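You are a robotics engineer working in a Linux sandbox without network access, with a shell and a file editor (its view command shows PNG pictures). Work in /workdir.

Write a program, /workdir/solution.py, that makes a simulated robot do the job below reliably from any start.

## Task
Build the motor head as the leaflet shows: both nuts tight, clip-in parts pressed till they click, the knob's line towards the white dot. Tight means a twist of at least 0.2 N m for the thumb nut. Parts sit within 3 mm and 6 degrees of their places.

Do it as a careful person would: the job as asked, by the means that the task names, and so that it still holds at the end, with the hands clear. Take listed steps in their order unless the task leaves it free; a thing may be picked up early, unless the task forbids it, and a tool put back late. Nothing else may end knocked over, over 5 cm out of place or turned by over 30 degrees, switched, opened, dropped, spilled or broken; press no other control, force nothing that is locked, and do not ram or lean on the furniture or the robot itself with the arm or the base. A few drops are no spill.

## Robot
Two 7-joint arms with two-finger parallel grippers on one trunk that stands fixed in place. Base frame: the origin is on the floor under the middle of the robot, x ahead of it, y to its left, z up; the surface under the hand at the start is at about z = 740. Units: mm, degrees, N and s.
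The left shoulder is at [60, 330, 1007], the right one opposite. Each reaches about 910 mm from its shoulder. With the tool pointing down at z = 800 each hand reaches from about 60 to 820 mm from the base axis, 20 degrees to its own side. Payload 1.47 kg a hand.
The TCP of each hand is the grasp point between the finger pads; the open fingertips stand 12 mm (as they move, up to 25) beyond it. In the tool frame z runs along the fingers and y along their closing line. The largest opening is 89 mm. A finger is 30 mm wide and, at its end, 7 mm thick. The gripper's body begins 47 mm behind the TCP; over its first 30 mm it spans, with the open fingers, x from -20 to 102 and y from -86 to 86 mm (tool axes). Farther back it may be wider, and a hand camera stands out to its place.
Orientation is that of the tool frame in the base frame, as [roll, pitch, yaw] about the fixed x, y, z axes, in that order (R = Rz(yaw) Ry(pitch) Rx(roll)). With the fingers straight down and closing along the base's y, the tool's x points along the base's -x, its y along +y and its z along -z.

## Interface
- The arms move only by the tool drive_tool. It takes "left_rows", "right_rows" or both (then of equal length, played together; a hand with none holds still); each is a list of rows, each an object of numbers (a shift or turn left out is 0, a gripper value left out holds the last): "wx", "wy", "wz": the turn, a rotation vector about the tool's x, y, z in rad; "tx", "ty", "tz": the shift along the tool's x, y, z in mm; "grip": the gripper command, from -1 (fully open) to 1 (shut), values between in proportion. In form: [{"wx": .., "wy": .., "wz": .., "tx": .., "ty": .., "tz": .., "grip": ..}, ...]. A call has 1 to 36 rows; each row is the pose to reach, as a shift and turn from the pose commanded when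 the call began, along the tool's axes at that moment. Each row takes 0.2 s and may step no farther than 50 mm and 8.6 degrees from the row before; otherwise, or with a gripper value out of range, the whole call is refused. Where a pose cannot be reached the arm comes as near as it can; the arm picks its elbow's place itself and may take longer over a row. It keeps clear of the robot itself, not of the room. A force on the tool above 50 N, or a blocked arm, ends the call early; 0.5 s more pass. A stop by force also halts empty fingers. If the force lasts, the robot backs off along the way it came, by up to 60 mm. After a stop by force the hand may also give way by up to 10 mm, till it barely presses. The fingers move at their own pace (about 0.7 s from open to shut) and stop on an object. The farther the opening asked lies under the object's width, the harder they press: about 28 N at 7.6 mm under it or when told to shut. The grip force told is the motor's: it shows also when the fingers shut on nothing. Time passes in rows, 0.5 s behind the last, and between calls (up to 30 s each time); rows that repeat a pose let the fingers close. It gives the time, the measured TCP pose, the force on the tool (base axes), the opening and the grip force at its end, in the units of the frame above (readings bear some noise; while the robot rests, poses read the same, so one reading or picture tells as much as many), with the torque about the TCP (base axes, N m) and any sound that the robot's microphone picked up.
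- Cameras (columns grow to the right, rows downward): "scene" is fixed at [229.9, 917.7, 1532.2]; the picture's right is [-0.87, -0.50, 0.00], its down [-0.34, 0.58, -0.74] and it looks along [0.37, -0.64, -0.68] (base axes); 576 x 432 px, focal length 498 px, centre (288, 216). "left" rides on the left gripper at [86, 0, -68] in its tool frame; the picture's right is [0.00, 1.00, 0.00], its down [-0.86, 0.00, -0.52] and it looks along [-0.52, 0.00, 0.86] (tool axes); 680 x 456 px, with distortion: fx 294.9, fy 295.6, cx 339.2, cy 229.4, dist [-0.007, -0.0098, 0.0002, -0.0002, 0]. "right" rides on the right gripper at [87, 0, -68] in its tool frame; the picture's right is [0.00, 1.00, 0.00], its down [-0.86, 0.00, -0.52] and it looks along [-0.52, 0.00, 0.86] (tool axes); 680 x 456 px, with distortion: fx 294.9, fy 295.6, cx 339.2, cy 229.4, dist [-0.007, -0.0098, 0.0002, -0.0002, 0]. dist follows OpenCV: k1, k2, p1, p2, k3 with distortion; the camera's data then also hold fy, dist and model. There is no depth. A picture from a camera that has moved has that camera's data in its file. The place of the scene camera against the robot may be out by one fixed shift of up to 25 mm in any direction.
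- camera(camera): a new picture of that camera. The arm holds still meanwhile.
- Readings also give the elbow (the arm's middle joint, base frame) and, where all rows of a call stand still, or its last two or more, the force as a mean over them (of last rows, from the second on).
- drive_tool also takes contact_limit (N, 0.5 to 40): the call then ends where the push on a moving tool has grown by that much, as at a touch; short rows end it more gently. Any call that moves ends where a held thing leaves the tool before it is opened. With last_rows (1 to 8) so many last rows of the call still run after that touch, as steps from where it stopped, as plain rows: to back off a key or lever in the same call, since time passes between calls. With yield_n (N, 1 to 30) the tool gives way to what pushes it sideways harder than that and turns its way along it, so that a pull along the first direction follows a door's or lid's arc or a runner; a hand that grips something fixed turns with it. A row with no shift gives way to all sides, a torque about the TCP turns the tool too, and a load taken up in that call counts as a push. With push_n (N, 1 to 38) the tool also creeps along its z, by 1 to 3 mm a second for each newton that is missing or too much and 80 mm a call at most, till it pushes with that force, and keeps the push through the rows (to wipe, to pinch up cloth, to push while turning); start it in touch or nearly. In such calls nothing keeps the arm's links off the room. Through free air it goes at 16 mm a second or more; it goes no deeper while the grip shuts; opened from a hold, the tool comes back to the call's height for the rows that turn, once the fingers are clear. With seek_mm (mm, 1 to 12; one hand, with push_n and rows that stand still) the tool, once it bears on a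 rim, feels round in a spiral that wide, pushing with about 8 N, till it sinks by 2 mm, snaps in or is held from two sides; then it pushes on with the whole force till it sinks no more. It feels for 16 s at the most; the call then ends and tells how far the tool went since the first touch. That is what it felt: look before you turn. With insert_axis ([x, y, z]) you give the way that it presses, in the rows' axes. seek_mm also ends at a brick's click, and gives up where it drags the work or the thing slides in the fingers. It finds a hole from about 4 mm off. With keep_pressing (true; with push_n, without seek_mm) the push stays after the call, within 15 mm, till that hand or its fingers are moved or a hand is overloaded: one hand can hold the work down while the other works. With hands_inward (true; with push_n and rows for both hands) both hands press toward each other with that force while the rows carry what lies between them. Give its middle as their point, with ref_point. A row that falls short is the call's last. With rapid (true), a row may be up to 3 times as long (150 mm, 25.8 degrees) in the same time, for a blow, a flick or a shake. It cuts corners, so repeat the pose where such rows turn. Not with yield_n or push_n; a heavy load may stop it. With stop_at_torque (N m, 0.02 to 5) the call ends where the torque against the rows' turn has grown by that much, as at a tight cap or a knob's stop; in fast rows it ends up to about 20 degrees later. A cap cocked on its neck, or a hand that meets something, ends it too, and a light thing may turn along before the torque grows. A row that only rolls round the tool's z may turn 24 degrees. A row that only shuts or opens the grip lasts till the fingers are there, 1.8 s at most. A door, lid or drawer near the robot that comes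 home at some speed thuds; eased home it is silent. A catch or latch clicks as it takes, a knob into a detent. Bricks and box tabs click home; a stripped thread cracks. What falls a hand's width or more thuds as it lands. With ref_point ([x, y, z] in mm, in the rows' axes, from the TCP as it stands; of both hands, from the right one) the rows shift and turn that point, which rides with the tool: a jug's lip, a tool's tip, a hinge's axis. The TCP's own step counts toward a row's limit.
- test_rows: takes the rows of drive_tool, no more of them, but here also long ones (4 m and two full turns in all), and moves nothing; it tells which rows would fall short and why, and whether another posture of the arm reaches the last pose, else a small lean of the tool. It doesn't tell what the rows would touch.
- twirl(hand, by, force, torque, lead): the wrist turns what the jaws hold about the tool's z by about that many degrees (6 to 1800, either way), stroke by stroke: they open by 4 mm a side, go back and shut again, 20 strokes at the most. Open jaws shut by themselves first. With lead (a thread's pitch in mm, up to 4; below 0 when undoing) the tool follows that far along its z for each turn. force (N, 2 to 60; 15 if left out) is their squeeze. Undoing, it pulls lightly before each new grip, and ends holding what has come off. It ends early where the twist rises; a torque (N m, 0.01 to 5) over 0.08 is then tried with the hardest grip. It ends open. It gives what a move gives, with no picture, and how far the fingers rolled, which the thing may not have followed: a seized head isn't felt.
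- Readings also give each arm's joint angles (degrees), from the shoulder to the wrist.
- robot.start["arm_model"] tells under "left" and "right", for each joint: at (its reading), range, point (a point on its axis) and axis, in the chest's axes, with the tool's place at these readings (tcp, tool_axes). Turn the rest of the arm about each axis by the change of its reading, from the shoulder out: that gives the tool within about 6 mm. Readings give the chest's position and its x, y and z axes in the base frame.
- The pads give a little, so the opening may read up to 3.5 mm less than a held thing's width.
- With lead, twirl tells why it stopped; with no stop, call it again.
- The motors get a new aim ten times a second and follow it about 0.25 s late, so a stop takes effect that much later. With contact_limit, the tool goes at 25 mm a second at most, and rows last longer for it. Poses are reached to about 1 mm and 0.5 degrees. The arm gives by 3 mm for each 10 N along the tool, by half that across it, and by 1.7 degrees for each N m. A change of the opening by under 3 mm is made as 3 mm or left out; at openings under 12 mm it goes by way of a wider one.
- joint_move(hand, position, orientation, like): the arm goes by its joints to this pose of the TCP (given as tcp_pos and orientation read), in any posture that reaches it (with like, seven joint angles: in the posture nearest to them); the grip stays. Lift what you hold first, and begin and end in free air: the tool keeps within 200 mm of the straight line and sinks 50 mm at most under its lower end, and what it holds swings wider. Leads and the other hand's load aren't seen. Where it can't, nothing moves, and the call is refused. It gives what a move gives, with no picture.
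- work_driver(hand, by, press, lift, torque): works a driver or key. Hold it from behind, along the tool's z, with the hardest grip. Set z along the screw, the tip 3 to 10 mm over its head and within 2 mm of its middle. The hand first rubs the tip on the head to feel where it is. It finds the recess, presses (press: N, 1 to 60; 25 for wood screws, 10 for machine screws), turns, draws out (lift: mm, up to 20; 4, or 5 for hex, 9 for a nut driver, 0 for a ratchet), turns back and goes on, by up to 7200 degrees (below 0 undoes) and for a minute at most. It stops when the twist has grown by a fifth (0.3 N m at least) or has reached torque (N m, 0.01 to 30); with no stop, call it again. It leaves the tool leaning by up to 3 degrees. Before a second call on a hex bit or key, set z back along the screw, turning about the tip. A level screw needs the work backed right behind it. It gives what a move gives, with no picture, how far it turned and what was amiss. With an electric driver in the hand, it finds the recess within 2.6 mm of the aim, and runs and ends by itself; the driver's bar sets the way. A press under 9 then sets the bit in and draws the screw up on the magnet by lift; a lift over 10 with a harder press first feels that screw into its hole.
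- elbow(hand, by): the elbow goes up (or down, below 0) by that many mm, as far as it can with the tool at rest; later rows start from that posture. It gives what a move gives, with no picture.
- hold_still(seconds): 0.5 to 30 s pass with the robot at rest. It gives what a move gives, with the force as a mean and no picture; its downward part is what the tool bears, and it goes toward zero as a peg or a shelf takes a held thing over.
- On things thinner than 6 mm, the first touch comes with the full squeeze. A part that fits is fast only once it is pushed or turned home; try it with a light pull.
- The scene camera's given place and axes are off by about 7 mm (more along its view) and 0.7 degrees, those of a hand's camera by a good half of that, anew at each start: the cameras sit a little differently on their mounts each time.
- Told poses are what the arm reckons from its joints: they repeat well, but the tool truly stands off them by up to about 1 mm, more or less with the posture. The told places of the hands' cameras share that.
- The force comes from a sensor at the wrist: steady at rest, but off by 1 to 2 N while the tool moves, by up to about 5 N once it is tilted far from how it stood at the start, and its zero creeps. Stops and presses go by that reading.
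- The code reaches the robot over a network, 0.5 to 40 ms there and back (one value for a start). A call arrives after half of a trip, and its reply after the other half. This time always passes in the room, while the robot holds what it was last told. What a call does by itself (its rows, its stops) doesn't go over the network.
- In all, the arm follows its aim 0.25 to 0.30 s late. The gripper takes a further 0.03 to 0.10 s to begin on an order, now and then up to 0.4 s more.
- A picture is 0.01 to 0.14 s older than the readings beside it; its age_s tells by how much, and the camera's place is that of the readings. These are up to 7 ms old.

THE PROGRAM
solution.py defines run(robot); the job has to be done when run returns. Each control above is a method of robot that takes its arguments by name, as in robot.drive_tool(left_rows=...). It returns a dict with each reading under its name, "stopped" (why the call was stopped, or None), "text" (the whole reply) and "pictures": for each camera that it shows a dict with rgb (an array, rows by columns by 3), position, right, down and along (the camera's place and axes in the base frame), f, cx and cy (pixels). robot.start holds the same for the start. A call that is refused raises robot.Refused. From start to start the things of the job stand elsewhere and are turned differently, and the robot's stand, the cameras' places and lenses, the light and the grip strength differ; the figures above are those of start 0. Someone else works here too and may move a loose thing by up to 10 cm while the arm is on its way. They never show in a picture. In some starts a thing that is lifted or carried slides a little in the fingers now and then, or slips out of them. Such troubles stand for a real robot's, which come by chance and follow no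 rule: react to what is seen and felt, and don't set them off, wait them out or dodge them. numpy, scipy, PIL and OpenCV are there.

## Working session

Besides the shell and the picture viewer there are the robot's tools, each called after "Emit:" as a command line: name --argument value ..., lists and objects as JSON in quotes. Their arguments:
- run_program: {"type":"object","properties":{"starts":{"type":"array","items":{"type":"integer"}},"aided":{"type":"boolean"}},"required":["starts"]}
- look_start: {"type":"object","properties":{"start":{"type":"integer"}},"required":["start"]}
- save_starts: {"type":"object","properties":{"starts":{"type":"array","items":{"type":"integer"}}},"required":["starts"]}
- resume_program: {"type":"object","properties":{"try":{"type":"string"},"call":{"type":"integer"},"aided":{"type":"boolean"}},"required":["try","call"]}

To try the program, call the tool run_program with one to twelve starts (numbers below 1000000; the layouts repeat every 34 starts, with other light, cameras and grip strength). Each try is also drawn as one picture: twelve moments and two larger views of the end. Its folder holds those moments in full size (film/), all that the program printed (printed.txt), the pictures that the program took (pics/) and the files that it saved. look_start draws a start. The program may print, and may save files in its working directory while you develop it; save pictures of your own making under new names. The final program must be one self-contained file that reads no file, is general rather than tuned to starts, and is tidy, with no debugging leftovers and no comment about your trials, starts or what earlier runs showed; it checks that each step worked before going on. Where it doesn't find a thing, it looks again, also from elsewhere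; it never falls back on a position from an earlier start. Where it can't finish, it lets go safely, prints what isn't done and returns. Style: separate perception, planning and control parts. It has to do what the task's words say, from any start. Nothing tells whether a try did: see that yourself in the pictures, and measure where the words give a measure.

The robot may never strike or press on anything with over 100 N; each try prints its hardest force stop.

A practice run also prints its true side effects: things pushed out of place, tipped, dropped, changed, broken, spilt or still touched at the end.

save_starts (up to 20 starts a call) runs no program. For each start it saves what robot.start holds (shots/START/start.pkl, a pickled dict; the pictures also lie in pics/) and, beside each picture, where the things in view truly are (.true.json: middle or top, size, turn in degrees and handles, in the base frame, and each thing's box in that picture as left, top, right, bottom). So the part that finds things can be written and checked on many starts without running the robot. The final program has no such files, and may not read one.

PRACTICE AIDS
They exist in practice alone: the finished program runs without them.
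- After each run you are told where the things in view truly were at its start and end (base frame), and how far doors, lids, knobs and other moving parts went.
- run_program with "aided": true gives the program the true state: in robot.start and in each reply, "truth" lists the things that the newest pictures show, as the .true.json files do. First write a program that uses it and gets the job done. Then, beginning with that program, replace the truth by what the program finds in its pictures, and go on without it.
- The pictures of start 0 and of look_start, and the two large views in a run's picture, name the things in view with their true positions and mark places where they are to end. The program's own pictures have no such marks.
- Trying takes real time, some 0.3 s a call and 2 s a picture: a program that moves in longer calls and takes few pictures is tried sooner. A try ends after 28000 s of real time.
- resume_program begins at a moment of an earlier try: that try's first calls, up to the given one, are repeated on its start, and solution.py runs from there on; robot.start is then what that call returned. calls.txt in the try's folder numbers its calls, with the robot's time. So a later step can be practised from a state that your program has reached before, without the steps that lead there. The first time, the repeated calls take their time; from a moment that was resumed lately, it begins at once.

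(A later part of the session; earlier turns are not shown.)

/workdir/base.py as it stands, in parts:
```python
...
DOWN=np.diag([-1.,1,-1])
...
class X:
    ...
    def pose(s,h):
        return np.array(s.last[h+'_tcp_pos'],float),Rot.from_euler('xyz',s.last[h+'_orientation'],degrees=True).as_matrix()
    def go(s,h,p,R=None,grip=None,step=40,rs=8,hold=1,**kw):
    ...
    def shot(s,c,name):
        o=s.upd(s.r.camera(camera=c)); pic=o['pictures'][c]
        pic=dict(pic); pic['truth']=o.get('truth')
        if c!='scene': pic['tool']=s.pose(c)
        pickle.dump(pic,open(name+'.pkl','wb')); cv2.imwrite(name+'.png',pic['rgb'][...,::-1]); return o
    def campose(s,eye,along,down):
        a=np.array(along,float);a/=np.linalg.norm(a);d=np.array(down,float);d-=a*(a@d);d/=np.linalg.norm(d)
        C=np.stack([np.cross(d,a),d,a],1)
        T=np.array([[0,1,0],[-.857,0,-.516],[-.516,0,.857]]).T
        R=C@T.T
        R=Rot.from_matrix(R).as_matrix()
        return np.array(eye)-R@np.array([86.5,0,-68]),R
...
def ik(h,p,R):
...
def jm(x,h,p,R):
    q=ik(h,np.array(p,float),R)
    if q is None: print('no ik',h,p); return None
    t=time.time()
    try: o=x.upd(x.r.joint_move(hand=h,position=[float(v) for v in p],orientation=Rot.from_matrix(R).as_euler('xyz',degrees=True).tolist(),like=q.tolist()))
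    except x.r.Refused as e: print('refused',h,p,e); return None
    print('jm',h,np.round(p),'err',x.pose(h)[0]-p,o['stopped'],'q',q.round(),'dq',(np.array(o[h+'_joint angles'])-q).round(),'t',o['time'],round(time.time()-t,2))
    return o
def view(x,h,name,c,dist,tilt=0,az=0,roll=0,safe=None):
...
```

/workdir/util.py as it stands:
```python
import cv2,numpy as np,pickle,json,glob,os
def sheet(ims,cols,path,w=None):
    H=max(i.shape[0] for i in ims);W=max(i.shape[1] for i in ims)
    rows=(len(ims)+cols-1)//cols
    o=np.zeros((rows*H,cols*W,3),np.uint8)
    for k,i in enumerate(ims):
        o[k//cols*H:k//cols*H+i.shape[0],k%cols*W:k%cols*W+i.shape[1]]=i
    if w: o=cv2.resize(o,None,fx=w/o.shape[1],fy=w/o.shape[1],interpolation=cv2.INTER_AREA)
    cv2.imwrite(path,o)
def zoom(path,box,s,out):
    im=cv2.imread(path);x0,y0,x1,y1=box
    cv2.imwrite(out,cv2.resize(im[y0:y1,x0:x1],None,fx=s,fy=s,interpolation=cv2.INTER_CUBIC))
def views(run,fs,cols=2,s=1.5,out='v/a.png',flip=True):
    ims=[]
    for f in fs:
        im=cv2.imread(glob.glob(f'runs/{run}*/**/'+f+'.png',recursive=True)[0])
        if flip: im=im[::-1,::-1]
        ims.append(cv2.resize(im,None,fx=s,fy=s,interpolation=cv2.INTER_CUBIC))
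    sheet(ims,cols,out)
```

```bash
cd /workdir; cat base.py > solution.py; cat >> solution.py <<'E'
def run(robot):
    x=X(robot)
    def things(): return {t['name']:np.array(t['centre']) for t in robot.start['truth']}
    T=things();C=T['head cover'].copy();C[2]=880
    jm(x,'right',[400,-450,1050],DOWN)
    k=0
    for c,dist,tilt,az in [(C,190,10,0),(C,190,31,0),(C,190,31,60),(C,190,31,-60),(C,190,31,120),(C,190,25,-120),(C,170,55,0),(C,170,55,70),(C,170,50,-70),(C+[-40,0,-50],250,65,0)]:
        view(x,'left',f'c{k}',c,dist,tilt,az,safe=950);k+=1
    jm(x,'left',[430,350,1100],DOWN)
    for j,xa in enumerate(([0,0,-1.],[-1.,0,0])):
        za=np.array([0,1.,0]);R=np.stack([xa,np.cross(za,xa),za],1)
        if jm(x,'right',[480,-150,980],R) is None: continue
        x.go('right',[480,20,950 if j==0 else 900],R)
        z=x.pose('right')[0][2]
        for i,(yc,dist) in enumerate(((0,200),(-110,300))):
            p,R=x.campose(np.array([480,yc,z+dist]),[0,0,-1],[1,0,0])
            x.go('left',[430,200,1200],DOWN)
            x.go('left',p,R,hold=2)
            for g in ((-1,0,.55,1) if i==0 else (-1,)):
                o=x.go('right',*x.pose('right'),grip=g,hold=6)
                o=x.shot('left',f'g{j}{i}_{g}');pickle.dump((x.pose('right'),o['right_grip_width']),open(f'g{j}{i}_{g}_other.pkl','wb'))
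                if j==1 and i==0: x.shot('right',f'own{g}')
        x.go('left',[430,350,1200],DOWN)
        x.go('right',[480,-150,980])
    jm(x,'right',[400,-250,1000],DOWN)
    k=0
    M=T['built motor'].copy()
    for c,dist,tilt,az in [(M+[0,0,40],170,20,0),(M+[0,0,30],170,45,0),(M+[0,0,30],170,45,80),(M+[0,0,10],200,60,60),(M+[0,0,30],180,35,140),(M+[0,0,30],190,31,-60)]:
        view(x,'right',f'm{k}',c,dist,tilt,az,safe=950);k+=1
E
```

```text
(no output)
```

Emit:
run_program --starts '[16]' --aided true

```text
start 16: the program crashed; ended at 61 s after 28 calls; force stops 0; side effects: none; picture: runs/007_start16/film.png
truly, at the start (base frame, mm): head deck middle [628.0, 185.0, 818.0], turned -93.0 degrees; motor gasket middle [698.0, -253.0, 745.0], turned -97.0 degrees; built motor middle [700.0, -75.0, 796.0], turned -82.0 degrees; motor mount middle [634.0, -368.0, 747.0], turned -7.0 degrees; exhaust filter middle [836.0, -80.0, 770.0], turned -118.0 degrees; head cover middle [635.0, 493.0, 814.0], turned -93.0 degrees; air filter pad middle [417.0, 578.0, 747.0], turned -132.0 degrees; silencer block middle [566.0, -235.0, 773.0], turned -24.0 degrees; silencer block middle [517.0, -165.0, 773.0], turned 125.0 degrees; cord post middle [432.0, 44.0, 749.0], turned -3.0 degrees; cord post middle [593.0, -65.0, 749.0], turned -177.0 degrees; speed board middle [527.0, -75.0, 748.0], turned -21.0 degrees; round capacitor middle [543.0, -15.0, 763.0], turned -93.0 degrees; square relay middle [503.0, -319.0, 751.0], turned -126.0 degrees; thumb nut middle [396.0, -60.0, 749.0], turned 178.0 degrees; red rocker middle [389.0, 164.0, 753.0], turned -88.0 degrees
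truly, at the end (base frame, mm): head deck middle [628.0, 185.0, 818.0], turned -93.0 degrees; motor gasket middle [698.0, -253.0, 745.0], turned -97.0 degrees; built motor middle [700.0, -75.0, 796.0], turned -82.0 degrees; motor mount middle [634.0, -368.0, 747.0], turned -7.0 degrees; exhaust filter middle [836.0, -80.0, 770.0], turned -118.0 degrees; head cover middle [635.0, 493.0, 814.0], turned -93.0 degrees; air filter pad middle [417.0, 578.0, 747.0], turned -132.0 degrees; cord post middle [432.0, 44.0, 749.0], turned -3.0 degrees; cord post middle [593.0, -65.0, 749.0], turned -177.0 degrees; speed board middle [527.0, -75.0, 748.0], turned -21.0 degrees; round capacitor middle [543.0, -15.0, 763.0], turned -93.0 degrees; thumb nut middle [400.0, 357.0, 749.0], turned 8.0 degrees; thumb nut middle [396.0, -60.0, 749.0], turned 178.0 degrees; red rocker middle [389.0, 164.0, 753.0], turned -88.0 degrees; pilot lens middle [430.0, 2.0, 747.0], turned 1.0 degrees; speed knob middle [442.0, 460.0, 749.0], turned 126.0 degrees
 89.  -2.  66.  46.] dq [ 1. -0. -1.  0.  0. -0.  0.] t 32.0 1.46
c5 shot 0.79
jm left [602. 493. 950.] err [0.1  0.1  0.63] None q [ 15.   7. -34. 121.  21.  32. 146.] dq [-6. -1.  6.  0. -2. -0.  1.] t 34.7 1.25
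c6 shot 0.75
jm left [624. 462. 950.] err [-0.15  0.63 -0.17] None q [  -0.   14.   -7.  106.  -25.   51. -102.] dq [-4. -0.  4.  0. -1.  0.  1.] t 40.3 2.58
c7 shot 1.09
jm left [626. 518. 953.] err [ 0.51  0.25 -0.25] None q [-26.  26.   1.  85.  20.  71.  78.] dq [ 2.  0. -3. -0.  1.  0. -1.] t 44.5 1.93
c8 shot 0.88
jm left [478. 493. 950.] err [-0.55 -0.2  -0.4 ] None q [-12. -19. -10. 151.  31.  18. 130.] dq [-1.  0.  1.  0.  2.  0. -1.] t 46.7 0.99
go left [478.15 493.   927.55] err [0.45 0.3  0.45] 0.43 None F [0.7, 0.1, 0.3] w 88.8 [-11.0, -15.7, -10.4, 151.8, 36.9, 14.7, 125.0]
c9 shot 0.85
go left [478.15 493.   950.  ] err [-0.15  0.2  -0.3 ] 0.37 None F [0.6, 0.2, 0.3] w 88.8 [-13.8, -18.7, -8.8, 150.9, 32.9, 18.6, 128.3]
jm left [ 430  350 1100] err [ 0.1 -0.4 -0.5] None q [-79. -42.  50. 113.  31.  96. 146.] dq [ 2.  1. -0.  0. -1. -1.  1.] t 51.0 1.03
jm right [ 480 -150  980] err [ 0.  -0.2  0. ] None q [ 18.  16. -30. 131.  86. 103.  34.] dq [-1.  0.  1. -0.  0.  0. -0.] t 53.9 1.31
go right [480.  20. 950.] err [-0.5  0.  -0.3] 0.22 None F [0.0, -1.2, 0.1] w 88.8 [29.8, 20.5, -15.6, 128.7, 105.8, 86.9, 31.7]
go left [ 430.  200. 1200.] err [-0.2 -0.7 -0.1] 0.0 None F [0.2, -0.4, 0.4] w 88.8 [-76.6, -39.4, 55.4, 87.2, 34.8, 113.4, 167.2]
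go left [ 519.03    0.   1046.83] err [-31.63  70.    52.37] 10.66 None F [0.0, -0.1, 0.1] w 88.8 [-122.2, -69.9, 53.9, 54.8, 90.5, 150.9, 175.2]
go right [479.7  19.7 949.6] err [0. 0. 0.] 0.14 None F [-0.3, -1.0, 0.0] w 88.8 [29.7, 20.5, -15.6, 128.8, 105.8, 86.9, 31.7]
Traceback (most recent call last):
  File "solution.py", line 109, in run
    o=x.shot('left',f'g{j}{i}_{g}');pickle.dump((x.pose('right'),o['right_grip_width']),open(f'g{j}{i}_{g}_other.pkl','wb'))
                                                                 ~^^^^^^^^^^^^^^^^^^^^
KeyError: 'right_grip_width'
```

```bash
cd /workdir; grep -E 'no ik|refused' runs/007*/printed.txt;  grep -E '^go right' runs/007*/printed.txt | cut -c1-120 | head -16; python3 -c "
from util import *
views('007',['g00_-1','g00_0','g00_1','g01_-1','g10_-1','g10_1','g11_-1','own0.55','own1'],cols=3,s=1,flip=False)"
```

```text
no ik c0
go right [480.  20. 950.] err [-0.5  0.  -0.3] 0.22 None F [0.0, -1.2, 0.1] w 88.8 [29.8, 20.5, -15.6, 128.7, 105.8, 86.
go right [479.7  19.7 949.6] err [0. 0. 0.] 0.14 None F [-0.3, -1.0, 0.0] w 88.8 [29.7, 20.5, -15.6, 128.8, 105.8, 86.9,Traceback (most recent call last):
  File "<string>", line 3, in <module>
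    views('007',['g00_-1','g00_0','g00_1','g01_-1','g10_-1','g10_1','g11_-1','own0.55','own1'],cols=3,s=1,flip=False)
    ~~~~~^^^^^^^^^^^^^^^^^^^^^^^^^^^^^^^^^^^^^^^^^^^^^^^^^^^^^^^^^^^^^^^^^^^^^^^^^^^^^^^^^^^^^^^^^^^^^^^^^^^^^^^^^^^^
  File "/workdir/util.py", line 16, in views
    im=cv2.imread(glob.glob(f'runs/{run}*/**/'+f+'.png',recursive=True)[0])
                  ~~~~~~~~~~~~~~~~~~~~~~~~~~~~~~~~~~~~~~~~~~~~~~~~~~~~~^^^
IndexError: list index out of range
```

View /workdir/v/a.png

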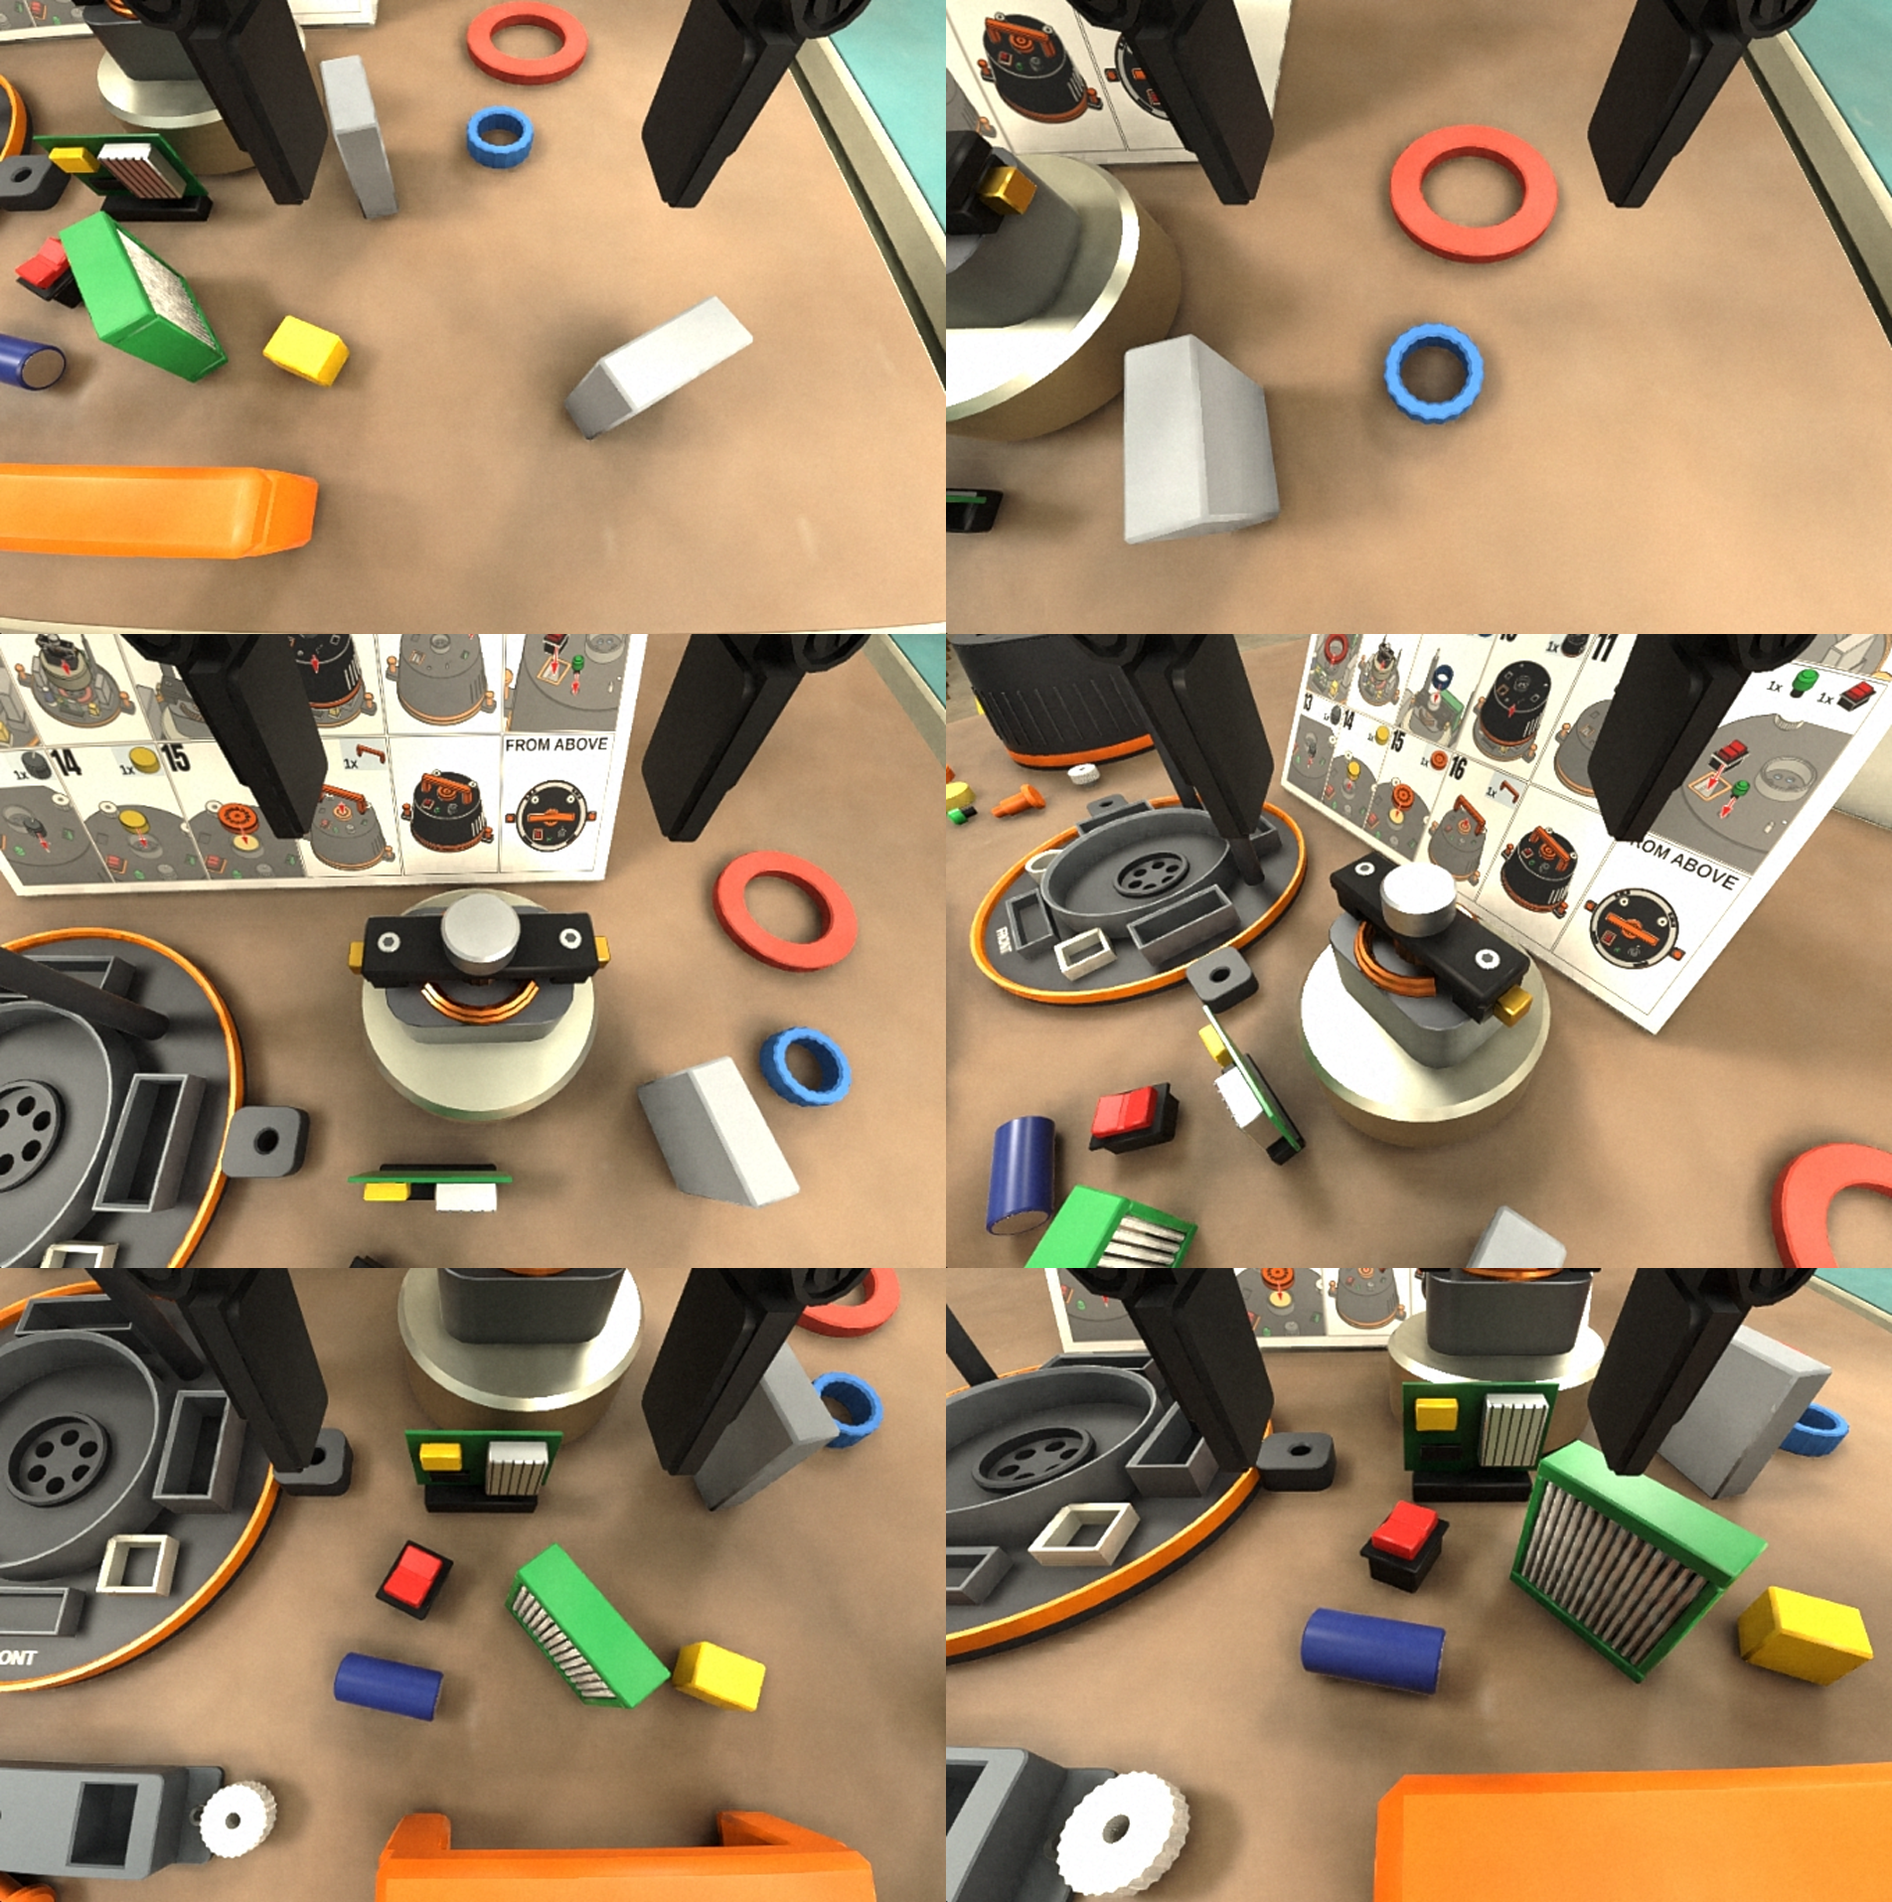

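```bash
cd /workdir; cat base.py > solution.py; cat >> solution.py <<'E'
def run(robot):
    x=X(robot)
    def things(): return {t['name']:np.array(t['centre']) for t in robot.start['truth']}
    T=things()
    k=0
    M=T['built motor'].copy()
    jm(x,'left',[400,450,1050],DOWN)
    for c,dist,tilt,az in [(M+[0,0,40],170,20,0),(M+[0,0,30],170,45,0),(M+[0,0,30],170,45,80),(M+[0,0,10],200,60,60),(M+[0,0,30],180,35,140),(M+[0,0,30],190,31,-60)]:
        view(x,'right',f'm{k}',c,dist,tilt,az,safe=950);k+=1
    k=0
    for c in ([430,10,750],[420,-150,770],[503,-319,751],[540,-60,755],[560,-220,770],[660,-310,750]):
        for dist,tilt,az in ((190,10,0),(170,45,0),(170,45,100),(170,45,-100),(170,35,180)):
            view(x,'right',f'p{k}',c,dist,tilt,az,safe=900);k+=1
    jm(x,'right',[400,-350,1000],DOWN)
    k=0
    for c in ([430,470,750],[417,600,747],[389,164,753]):
        for dist,tilt,az in ((160,10,0),(150,55,0),(150,45,90),(150,45,-90)):
            view(x,'left',f'q{k}',c,dist,tilt,az,safe=950);k+=1
    jm(x,'left',[430,350,1100],DOWN)
    for j,xa in enumerate(([0,0,-1.],[-1.,0,0])):
        za=np.array([0,1.,0]);R=np.stack([xa,np.cross(za,xa),za],1)
        if jm(x,'right',[400,-150,980],R) is None: continue
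        x.go('right',[400,70,900],R)
        z=x.pose('right')[0][2]
        for i,(yc,dist) in enumerate(((50,190),(-20,260))):
            p,R=x.campose(np.array([400,yc,z+dist]),[0,0,-1],[-1,0,0])
            if i==0: jm(x,'left',[430,250,1120],R)
            x.go('left',p,R,hold=2)
            for g in ((-1,0,.55,1) if i==0 else (-1,)):
                o=x.go('right',*x.pose('right'),grip=g,hold=6)
                x.shot('left',f'g{j}{i}_{g}');pickle.dump((x.pose('right'),o['right_grip_width']),open(f'g{j}{i}_{g}_other.pkl','wb'))
                if j==1 and i==0: x.shot('right',f'own{g}')
        x.go('left',[430,350,1150])
        x.go('right',[400,-150,980])
E
rm v/a.png
```

```text
(no output)
```

Emit:
run_program --starts '[16]' --aided true

```text
start 16: the program ran to its end; ended at 341 s after 221 calls; force stops 0; side effects: none; picture: runs/008_start16/film.png
truly, at the start (base frame, mm): head deck middle [628.0, 185.0, 818.0], turned -93.0 degrees; motor gasket middle [698.0, -253.0, 745.0], turned -97.0 degrees; built motor middle [700.0, -75.0, 796.0], turned -82.0 degrees; motor mount middle [634.0, -368.0, 747.0], turned -7.0 degrees; exhaust filter middle [836.0, -80.0, 770.0], turned -118.0 degrees; head cover middle [635.0, 493.0, 814.0], turned -93.0 degrees; air filter pad middle [417.0, 578.0, 747.0], turned -132.0 degrees; silencer block middle [566.0, -235.0, 773.0], turned -24.0 degrees; silencer block middle [517.0, -165.0, 773.0], turned 125.0 degrees; cord post middle [432.0, 44.0, 749.0], turned -3.0 degrees; cord post middle [593.0, -65.0, 749.0], turned -177.0 degrees; speed board middle [527.0, -75.0, 748.0], turned -21.0 degrees; round capacitor middle [543.0, -15.0, 763.0], turned -93.0 degrees; square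 relay middle [503.0, -319.0, 751.0], turned -126.0 degrees; thumb nut middle [396.0, -60.0, 749.0], turned 178.0 degrees; red rocker middle [389.0, 164.0, 753.0], turned -88.0 degrees
truly, at the end (base frame, mm): head deck middle [628.0, 185.0, 818.0], turned -93.0 degrees; motor gasket middle [698.0, -253.0, 745.0], turned -97.0 degrees; built motor middle [700.0, -75.0, 796.0], turned -82.0 degrees; motor mount middle [634.0, -368.0, 747.0], turned -7.0 degrees; exhaust filter middle [836.0, -80.0, 770.0], turned -118.0 degrees; head cover middle [635.0, 493.0, 814.0], turned -93.0 degrees; air filter pad middle [417.0, 578.0, 747.0], turned -132.0 degrees; silencer block middle [566.0, -235.0, 773.0], turned -24.0 degrees; silencer block middle [517.0, -165.0, 773.0], turned 125.0 degrees; cord post middle [432.0, 44.0, 749.0], turned -3.0 degrees; cord post middle [593.0, -65.0, 749.0], turned -177.0 degrees; speed board middle [527.0, -75.0, 748.0], turned -21.0 degrees; round capacitor middle [543.0, -15.0, 763.0], turned -93.0 degrees; square relay middle [503.0, -319.0, 751.0], turned -126.0 degrees; thumb nut middle [400.0, 357.0, 749.0], turned 8.0 degrees; thumb nut middle [396.0, -60.0, 749.0], turned 178.0 degrees
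38.9, 139.0, 121.9, 94.0, 25.3]
go right [401.2  69.4 900.7] err [-0.1  0.4  0. ] 0.51 None F [0.2, -1.4, 0.3] w 44.8 [64.2, 25.8, -38.7, 139.3, 122.5, 93.5, 25.2]
go right [401.1  69.8 900.7] err [0. 0. 0.] 0.1 None F [0.2, -1.6, 0.4] w 19.6 [64.2, 25.8, -38.7, 139.3, 122.5, 93.5, 25.2]
go right [401.1  69.8 900.7] err [0. 0. 0.] 0.1 None F [0.5, -1.7, 0.5] w 0.0 [64.2, 25.8, -38.7, 139.3, 122.5, 93.5, 25.2]
go left [ 360.97  -20.   1057.73] err [0.03 0.2  0.37] 0.18 None F [0.9, 0.7, 0.1] w 88.8 [-2.1, -29.8, 52.7, 127.5, -0.3, 51.0, 51.1]
go right [401.1  69.7 900.7] err [0. 0. 0.] 0.1 None F [0.3, -1.6, 0.4] w 88.8 [64.2, 25.8, -38.7, 139.3, 122.5, 93.5, 25.2]
go left [ 430.  350. 1150.] err [ 0.3  0.3 -1.2] 0.0 None F [0.9, 0.6, 0.4] w 88.8 [2.7, -44.1, -4.6, 135.6, -2.9, 57.5, -0.6]
go right [ 400. -150.  980.] err [ 1.3 -0.1  0. ] 0.4 None F [0.1, -1.4, 0.0] w 88.8 [48.7, 4.9, -61.8, 146.2, 81.3, 100.3, 30.2]
jm right [ 400 -150  980] err [-0.4  0.2  0.2] None q [ 53.   6. -67. 146.  81. 101. 120.] dq [-8. -2.  8.  0. -1. -2.  0.] t 317.6 1.04
go right [400.  70. 900.] err [-0.6 -0.1 -0.4] 0.24 None F [0.6, -1.8, 0.3] w 88.8 [63.8, 26.1, -38.5, 139.1, 121.8, 93.9, 115.1]
jm left [ 430  250 1120] err [-0.1 -0.3 -0.3] None q [  4. -43.   9. 140.   0.  53.  12.] dq [ 1.  0. -0. -0. -1.  0.  1.] t 320.7 0.6
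go left [360.97  50.   986.73] err [-0.07 -0.1   0.47] 0.32 None F [1.0, 0.7, 0.3] w 88.8 [4.3, -36.3, 45.3, 147.4, 3.5, 37.8, 45.7]
go right [399.4  69.9 899.6] err [0. 0. 0.] 0.0 None F [0.2, -1.8, 0.2] w 88.8 [63.8, 26.0, -38.5, 139.1, 121.8, 93.8, 115.1]
go right [399.4  69.9 899.6] err [ 0.1 -0.1  0. ] 0.0 None F [0.0, -1.8, 0.3] w 44.4 [63.8, 26.0, -38.5, 139.1, 121.8, 93.8, 115.1]
go right [399.5  69.8 899.6] err [0. 0. 0.] 0.0 None F [0.2, -1.9, 0.3] w 19.6 [63.8, 26.0, -38.5, 139.1, 121.8, 93.8, 115.1]
go right [399.5  69.8 899.6] err [-0.1  0.   0. ] 0.0 None F [0.2, -1.8, 0.3] w 0.0 [63.8, 26.0, -38.5, 139.1, 121.8, 93.8, 115.1]
go left [ 360.97  -20.   1056.73] err [0.63 0.3  0.37] 0.49 None F [0.9, 0.4, 0.3] w 88.8 [-2.0, -30.0, 52.5, 128.0, 0.0, 50.3, 51.3]
go right [399.5  69.8 899.7] err [0. 0. 0.] 0.0 None F [0.2, -1.8, 0.2] w 88.8 [63.8, 26.0, -38.5, 139.1, 121.8, 93.8, 115.1]
go left [ 430.  350. 1150.] err [ 0.7 -0.2  1.9] 0.49 None F [0.9, 0.6, 0.4] w 88.8 [2.8, -43.9, -4.6, 135.0, -2.9, 58.0, -0.3]
go right [ 400. -150.  980.] err [ 0.7 -0.5  0. ] 0.14 None F [0.1, -1.6, 0.1] w 88.8 [47.3, 5.0, -60.4, 146.1, 80.9, 100.4, 120.1]
```

```bash
cd /workdir; grep -E 'no ik|refused' runs/008*/printed.txt;  grep -E '^go right' runs/008*/printed.txt | cut -c1-120 | tail -16; python3 -c "
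from util import *
views('008',['g00_-1','g00_0','g00_1','g01_-1','g10_-1','g10_1','g11_-1','own0.55','own1'],cols=3,s=1,flip=False)"
```

```text
no ik m0
no ik right [709.4  -82.89 950.  ]
no ik p25
go right [ 666.53 -310.    827.37] err [-0.93  0.   -0.27] 0.21 None F [0.0, -0.5, 0.0] w 88.8 [2.1, 37.6, -0.4, 86.6, 0
go right [ 666.53 -310.    900.  ] err [0.67 0.1  0.8 ] 0.21 None F [0.4, -0.2, 0.3] w 88.8 [2.2, 33.2, -0.4, 81.2, 0.3,
go right [400.  70. 900.] err [ 1.1 -0.4  0.6] 0.2 None F [0.3, -1.8, 0.5] w 88.8 [64.0, 26.2, -38.8, 138.9, 121.9, 94.0
go right [401.2  69.3 900.7] err [0.  0.1 0. ] 0.0 None F [0.3, -1.7, 0.5] w 88.8 [64.0, 26.1, -38.9, 139.0, 121.9, 94.0
go right [401.2  69.4 900.7] err [-0.1  0.4  0. ] 0.51 None F [0.2, -1.4, 0.3] w 44.8 [64.2, 25.8, -38.7, 139.3, 122.5, 
go right [401.1  69.8 900.7] err [0. 0. 0.] 0.1 None F [0.2, -1.6, 0.4] w 19.6 [64.2, 25.8, -38.7, 139.3, 122.5, 93.5, 2
go right [401.1  69.8 900.7] err [0. 0. 0.] 0.1 None F [0.5, -1.7, 0.5] w 0.0 [64.2, 25.8, -38.7, 139.3, 122.5, 93.5, 25
go right [401.1  69.7 900.7] err [0. 0. 0.] 0.1 None F [0.3, -1.6, 0.4] w 88.8 [64.2, 25.8, -38.7, 139.3, 122.5, 93.5, 2
go right [ 400. -150.  980.] err [ 1.3 -0.1  0. ] 0.4 None F [0.1, -1.4, 0.0] w 88.8 [48.7, 4.9, -61.8, 146.2, 81.3, 100
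go right [400.  70. 900.] err [-0.6 -0.1 -0.4] 0.24 None F [0.6, -1.8, 0.3] w 88.8 [63.8, 26.1, -38.5, 139.1, 121.8, 93.
go right [399.4  69.9 899.6] err [0. 0. 0.] 0.0 None F [0.2, -1.8, 0.2] w 88.8 [63.8, 26.0, -38.5, 139.1, 121.8, 93.8, 1
go right [399.4  69.9 899.6] err [ 0.1 -0.1  0. ] 0.0 None F [0.0, -1.8, 0.3] w 44.4 [63.8, 26.0, -38.5, 139.1, 121.8, 9
go right [399.5  69.8 899.6] err [0. 0. 0.] 0.0 None F [0.2, -1.9, 0.3] w 19.6 [63.8, 26.0, -38.5, 139.1, 121.8, 93.8, 1
go right [399.5  69.8 899.6] err [-0.1  0.   0. ] 0.0 None F [0.2, -1.8, 0.3] w 0.0 [63.8, 26.0, -38.5, 139.1, 121.8, 93
go right [399.5  69.8 899.7] err [0. 0. 0.] 0.0 None F [0.2, -1.8, 0.2] w 88.8 [63.8, 26.0, -38.5, 139.1, 121.8, 93.8, 1
go right [ 400. -150.  980.] err [ 0.7 -0.5  0. ] 0.14 None F [0.1, -1.6, 0.1] w 88.8 [47.3, 5.0, -60.4, 146.1, 80.9, 10
```

View /workdir/v/a.png

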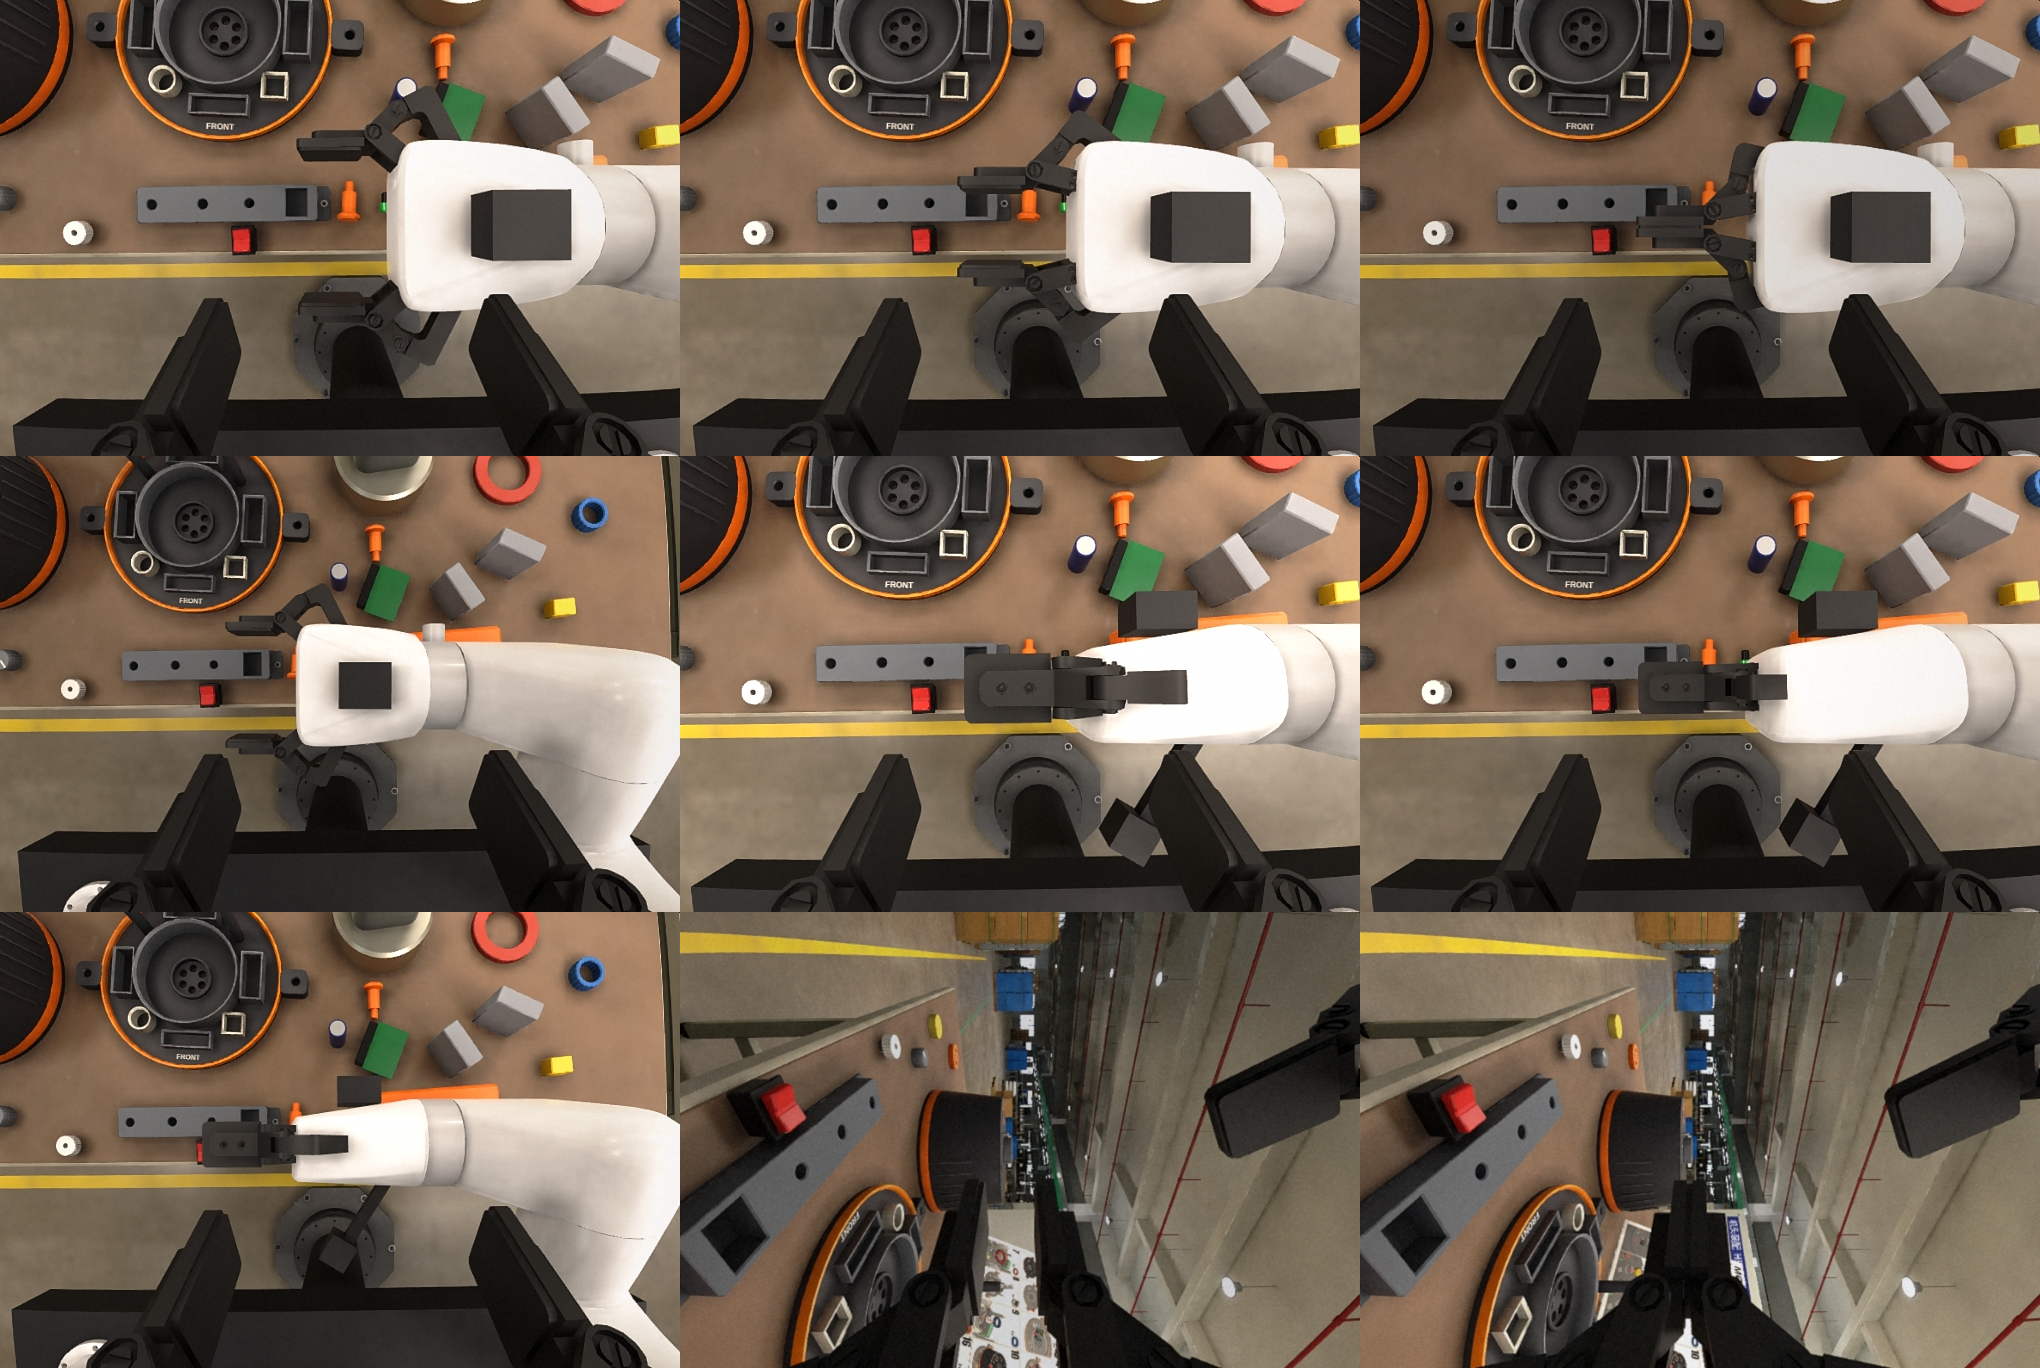

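```bash
cd /workdir
cat > meas.py <<'E'
import numpy as np,cv2,pickle,glob,os,itertools
from scipy.spatial.transform import Rotation as Rot
from scipy.optimize import least_squares
np.set_printoptions(precision=2,suppress=True,linewidth=160)
def load(pat):
    out={}
    for f in sorted(glob.glob(pat)):
        if 'other' in f: continue
        p=pickle.load(open(f,'rb'));p['name']=f;out[f.split('/')[1][:3]+os.path.basename(f)[:-4]]=p
    return out
def cam(p,x):
    C=np.stack([p['right'],p['down'],p['along']],1);C=Rot.from_matrix(C).as_matrix()
    return np.array(p['position'])+C@x[:3],C@Rot.from_rotvec(x[3:]/1000).as_matrix()
def K(p): return np.array([[p['f'],0,p['cx']],[0,p['fy'],p['cy']],[0,0,1]])
def calib(ps):
    sift=cv2.SIFT_create(3000,contrastThreshold=.02);F=[]
    for p in ps:
        g=cv2.resize(cv2.cvtColor(p['rgb'],cv2.COLOR_RGB2GRAY),None,fx=2,fy=2,interpolation=cv2.INTER_CUBIC)
        k,d=sift.detectAndCompute(g,None);uv=(np.array([a.pt for a in k])-.25+.5)/2-.5
        n=cv2.undistortPoints(uv[:,None]+OFF,K(p),np.array(p['dist']))[:,0];F.append((np.c_[n,np.ones(len(n))],d))
    M=[]
    for i,j in itertools.combinations(range(len(ps)),2):
        if np.linalg.norm(ps[i]['position']-ps[j]['position'])<30 or np.dot(ps[i]['along'],ps[j]['along'])<.4: continue
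        m=[a for a,b in cv2.BFMatcher().knnMatch(F[i][1],F[j][1],k=2) if a.distance<.7*b.distance]
        if len(m)>8: M.append((i,j,F[i][0][[a.queryIdx for a in m]],F[j][0][[a.trainIdx for a in m]]))
    def res(x,split=False):
        cs=[cam(p,x) for p in ps];o=[]
        for i,j,a,b in M:
            t=cs[j][0]-cs[i][0];t/=np.linalg.norm(t);A=a@cs[i][1].T;B=b@cs[j][1].T;n=np.cross(t,A);n2=np.cross(t,B)
            o.append((n*B).sum(1)/np.sqrt((n*n).sum(1)+(n2*n2).sum(1))*295)
        return o if split else np.concatenate(o)
    x=np.zeros(6)
    for th in (12,3,1.5):
        r=res(x,True);M0=M;M=[(i,j,a[abs(e)<th],b[abs(e)<th]) for (i,j,a,b),e in zip(M,r)]
        x=least_squares(res,x,loss='cauchy',f_scale=th/4).x;r=res(x);M=M0
    print(x,len(r),np.median(abs(r)));return x
OFF=0.
if __name__=='__main__':
  for OFF in (0.,.5):
    X={}
    X['2L']=calib(list(load('runs/006*/[dc]*.pkl').values()))
    X['16L']=calib(list(load('runs/007*/c*.pkl').values())+list(load('runs/008*/q*.pkl').values()))
    X['16R']=calib(list(load('runs/008*/[mp]*.pkl').values()))
  pickle.dump(X,open('cal.pkl','wb'))
E
time python3 meas.py
```

```text
[ 0.98  1.83  3.63 -1.52  2.7  -3.12] 7271 0.23799711183998754
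[-4.53 -1.79  3.32 -4.26 -0.2  12.39] 3039 0.1554600168527057
[ 4.72 -1.48  2.99 -1.26 -2.27  2.97] 2787 0.38068891362782614
[ 0.84  1.65  3.58 -0.64  1.8  -2.78] 7282 0.23018045991782077
[-4.68 -1.96  3.03 -3.48 -1.2  12.87] 3034 0.14838883413578557
[ 4.58 -1.46  2.91 -0.07 -2.92  2.95] 2793 0.3766195897396539
real	1m2.791s
user	1m44.553s
sys	0m2.618s
```

```bash
cd /workdir; cat > sweep.py <<'E'
from meas import *
X=pickle.load(open('cal.pkl','rb'))
def Rz(a): return Rot.from_euler('z',a,degrees=True).as_matrix()
def proj(p,x,P):
    o,C=cam(p,x);Q=(P-o)@C;a=Q[...,0]/Q[...,2];b=Q[...,1]/Q[...,2];r=a*a+b*b;k1,k2,p1,p2,_=p['dist'];g=1+k1*r+k2*r*r
    u=(a*g+2*p1*a*b+p2*(r+2*a*a))*p['f']+p['cx']-.5;v=(b*g+p1*(r+2*b*b)+2*p2*a*b)*p['fy']+p['cy']-.5
    bad=(Q[...,2]<10)|(r>2.5);u[bad]=-99
    return u.astype('f'),v.astype('f')
def ortho(p,x,c,R,ext,s,z,img=None):
    xs=np.arange(ext[0]*s,ext[1]*s+1)/s;ys=np.arange(ext[3]*s,ext[2]*s-1,-1)/s
    G=np.stack(list(np.meshgrid(xs,ys))+[np.full((len(ys),len(xs)),z)],-1)@R.T+c
    u,v=proj(p,x,G);return cv2.remap(p['rgb'] if img is None else img,u,v,cv2.INTER_CUBIC)
def grid(im,ext,s,step=10):
    im=im.copy()
    for a in range(int(np.ceil(ext[0]/step))*step,ext[1]+1,step):
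        for b in range(int(np.ceil(ext[2]/step))*step,ext[3]+1,step):
            q=(int(round((a-ext[0])*s)),int(round((ext[3]-b)*s)));cv2.drawMarker(im,q,(0,255,255),cv2.MARKER_CROSS,5 if a and b else 11,1)
        cv2.putText(im,str(a),(int((a-ext[0])*s)-10,12),0,.38,(255,255,0))
    for b in range(int(np.ceil(ext[2]/step))*step,ext[3]+1,step): cv2.putText(im,str(b),(0,int((ext[3]-b)*s)+4),0,.38,(255,255,0))
    return im
def heights(ps,x,c,R,ext,s,zs):
    E=[]
    for p in ps:
        g=np.log(p['rgb'].astype('f').mean(2)+15);g=cv2.GaussianBlur(g,(0,0),.8)-cv2.GaussianBlur(g,(0,0),2.5);E.append(np.tanh(g*12))
    V=np.array([cv2.GaussianBlur(np.mean([ortho(p,x,c,R,ext,s,z,e) for p,e in zip(ps,E)],0)**2,(0,0),s*.8) for z in zs])
    return V
if __name__=='__main__':
    ps=load('runs/006*/d*.pkl');x=X['2L'];c=np.array([656,230,740.]);R=Rz(-90);ext=(-165,165,-130,130)
    P=[ps[f'006d{i}'] for i in (1,2,3,4,5,7,8,9,10,11,12,13)]
    zs=np.arange(0,45,1.);V=heights(P,x,c,R,ext,2,zs)
    Z=zs[V.argmax(0)];m=V.max(0)
    for name,(a,b) in dict(rim=(85,-85),front=(0,-108),slot=(0,-96),ear=(141,0),side=(96,0),rear=(0,96),well=(0,-68),boss=(0,26),holes=(0,13),rnd=(-62,-74),sq=(60,-74)).items():
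        i,j=int((ext[3]-b)*2),int((a-ext[0])*2);pr=V[:,i-8:i+9,j-8:j+9].max((1,2));print(name,zs[np.argsort(-pr)[:5]],pr.max())
    im=np.mean([ortho(p,x,c,R,ext,5,22.) for p in P],0);im=(255*(im/255)**.7).astype(np.uint8)
    cv2.imwrite('v/a.png',grid(im[...,::-1],ext,5))
E
python3 sweep.py
```

```text
rim [16. 15. 11. 10. 17.] 0.82700026
front [ 9.  8. 10. 11.  7.] 0.7345384
slot [17. 18. 16. 15. 19.] 0.8488085
ear [14. 16. 15. 13. 17.] 0.82291514
side [26. 25. 24. 27. 23.] 0.6311099
rear [25. 26. 24. 27. 23.] 0.8985219
well [30. 29. 28. 31. 27.] 0.8579208
boss [15. 14.  9.  8. 16.] 0.8558005
holes [ 9. 10.  8. 11.  7.] 0.9963049
rnd [22. 21. 23. 20. 24.] 0.9685298
sq [17. 18. 16. 19. 15.] 0.93691176
```

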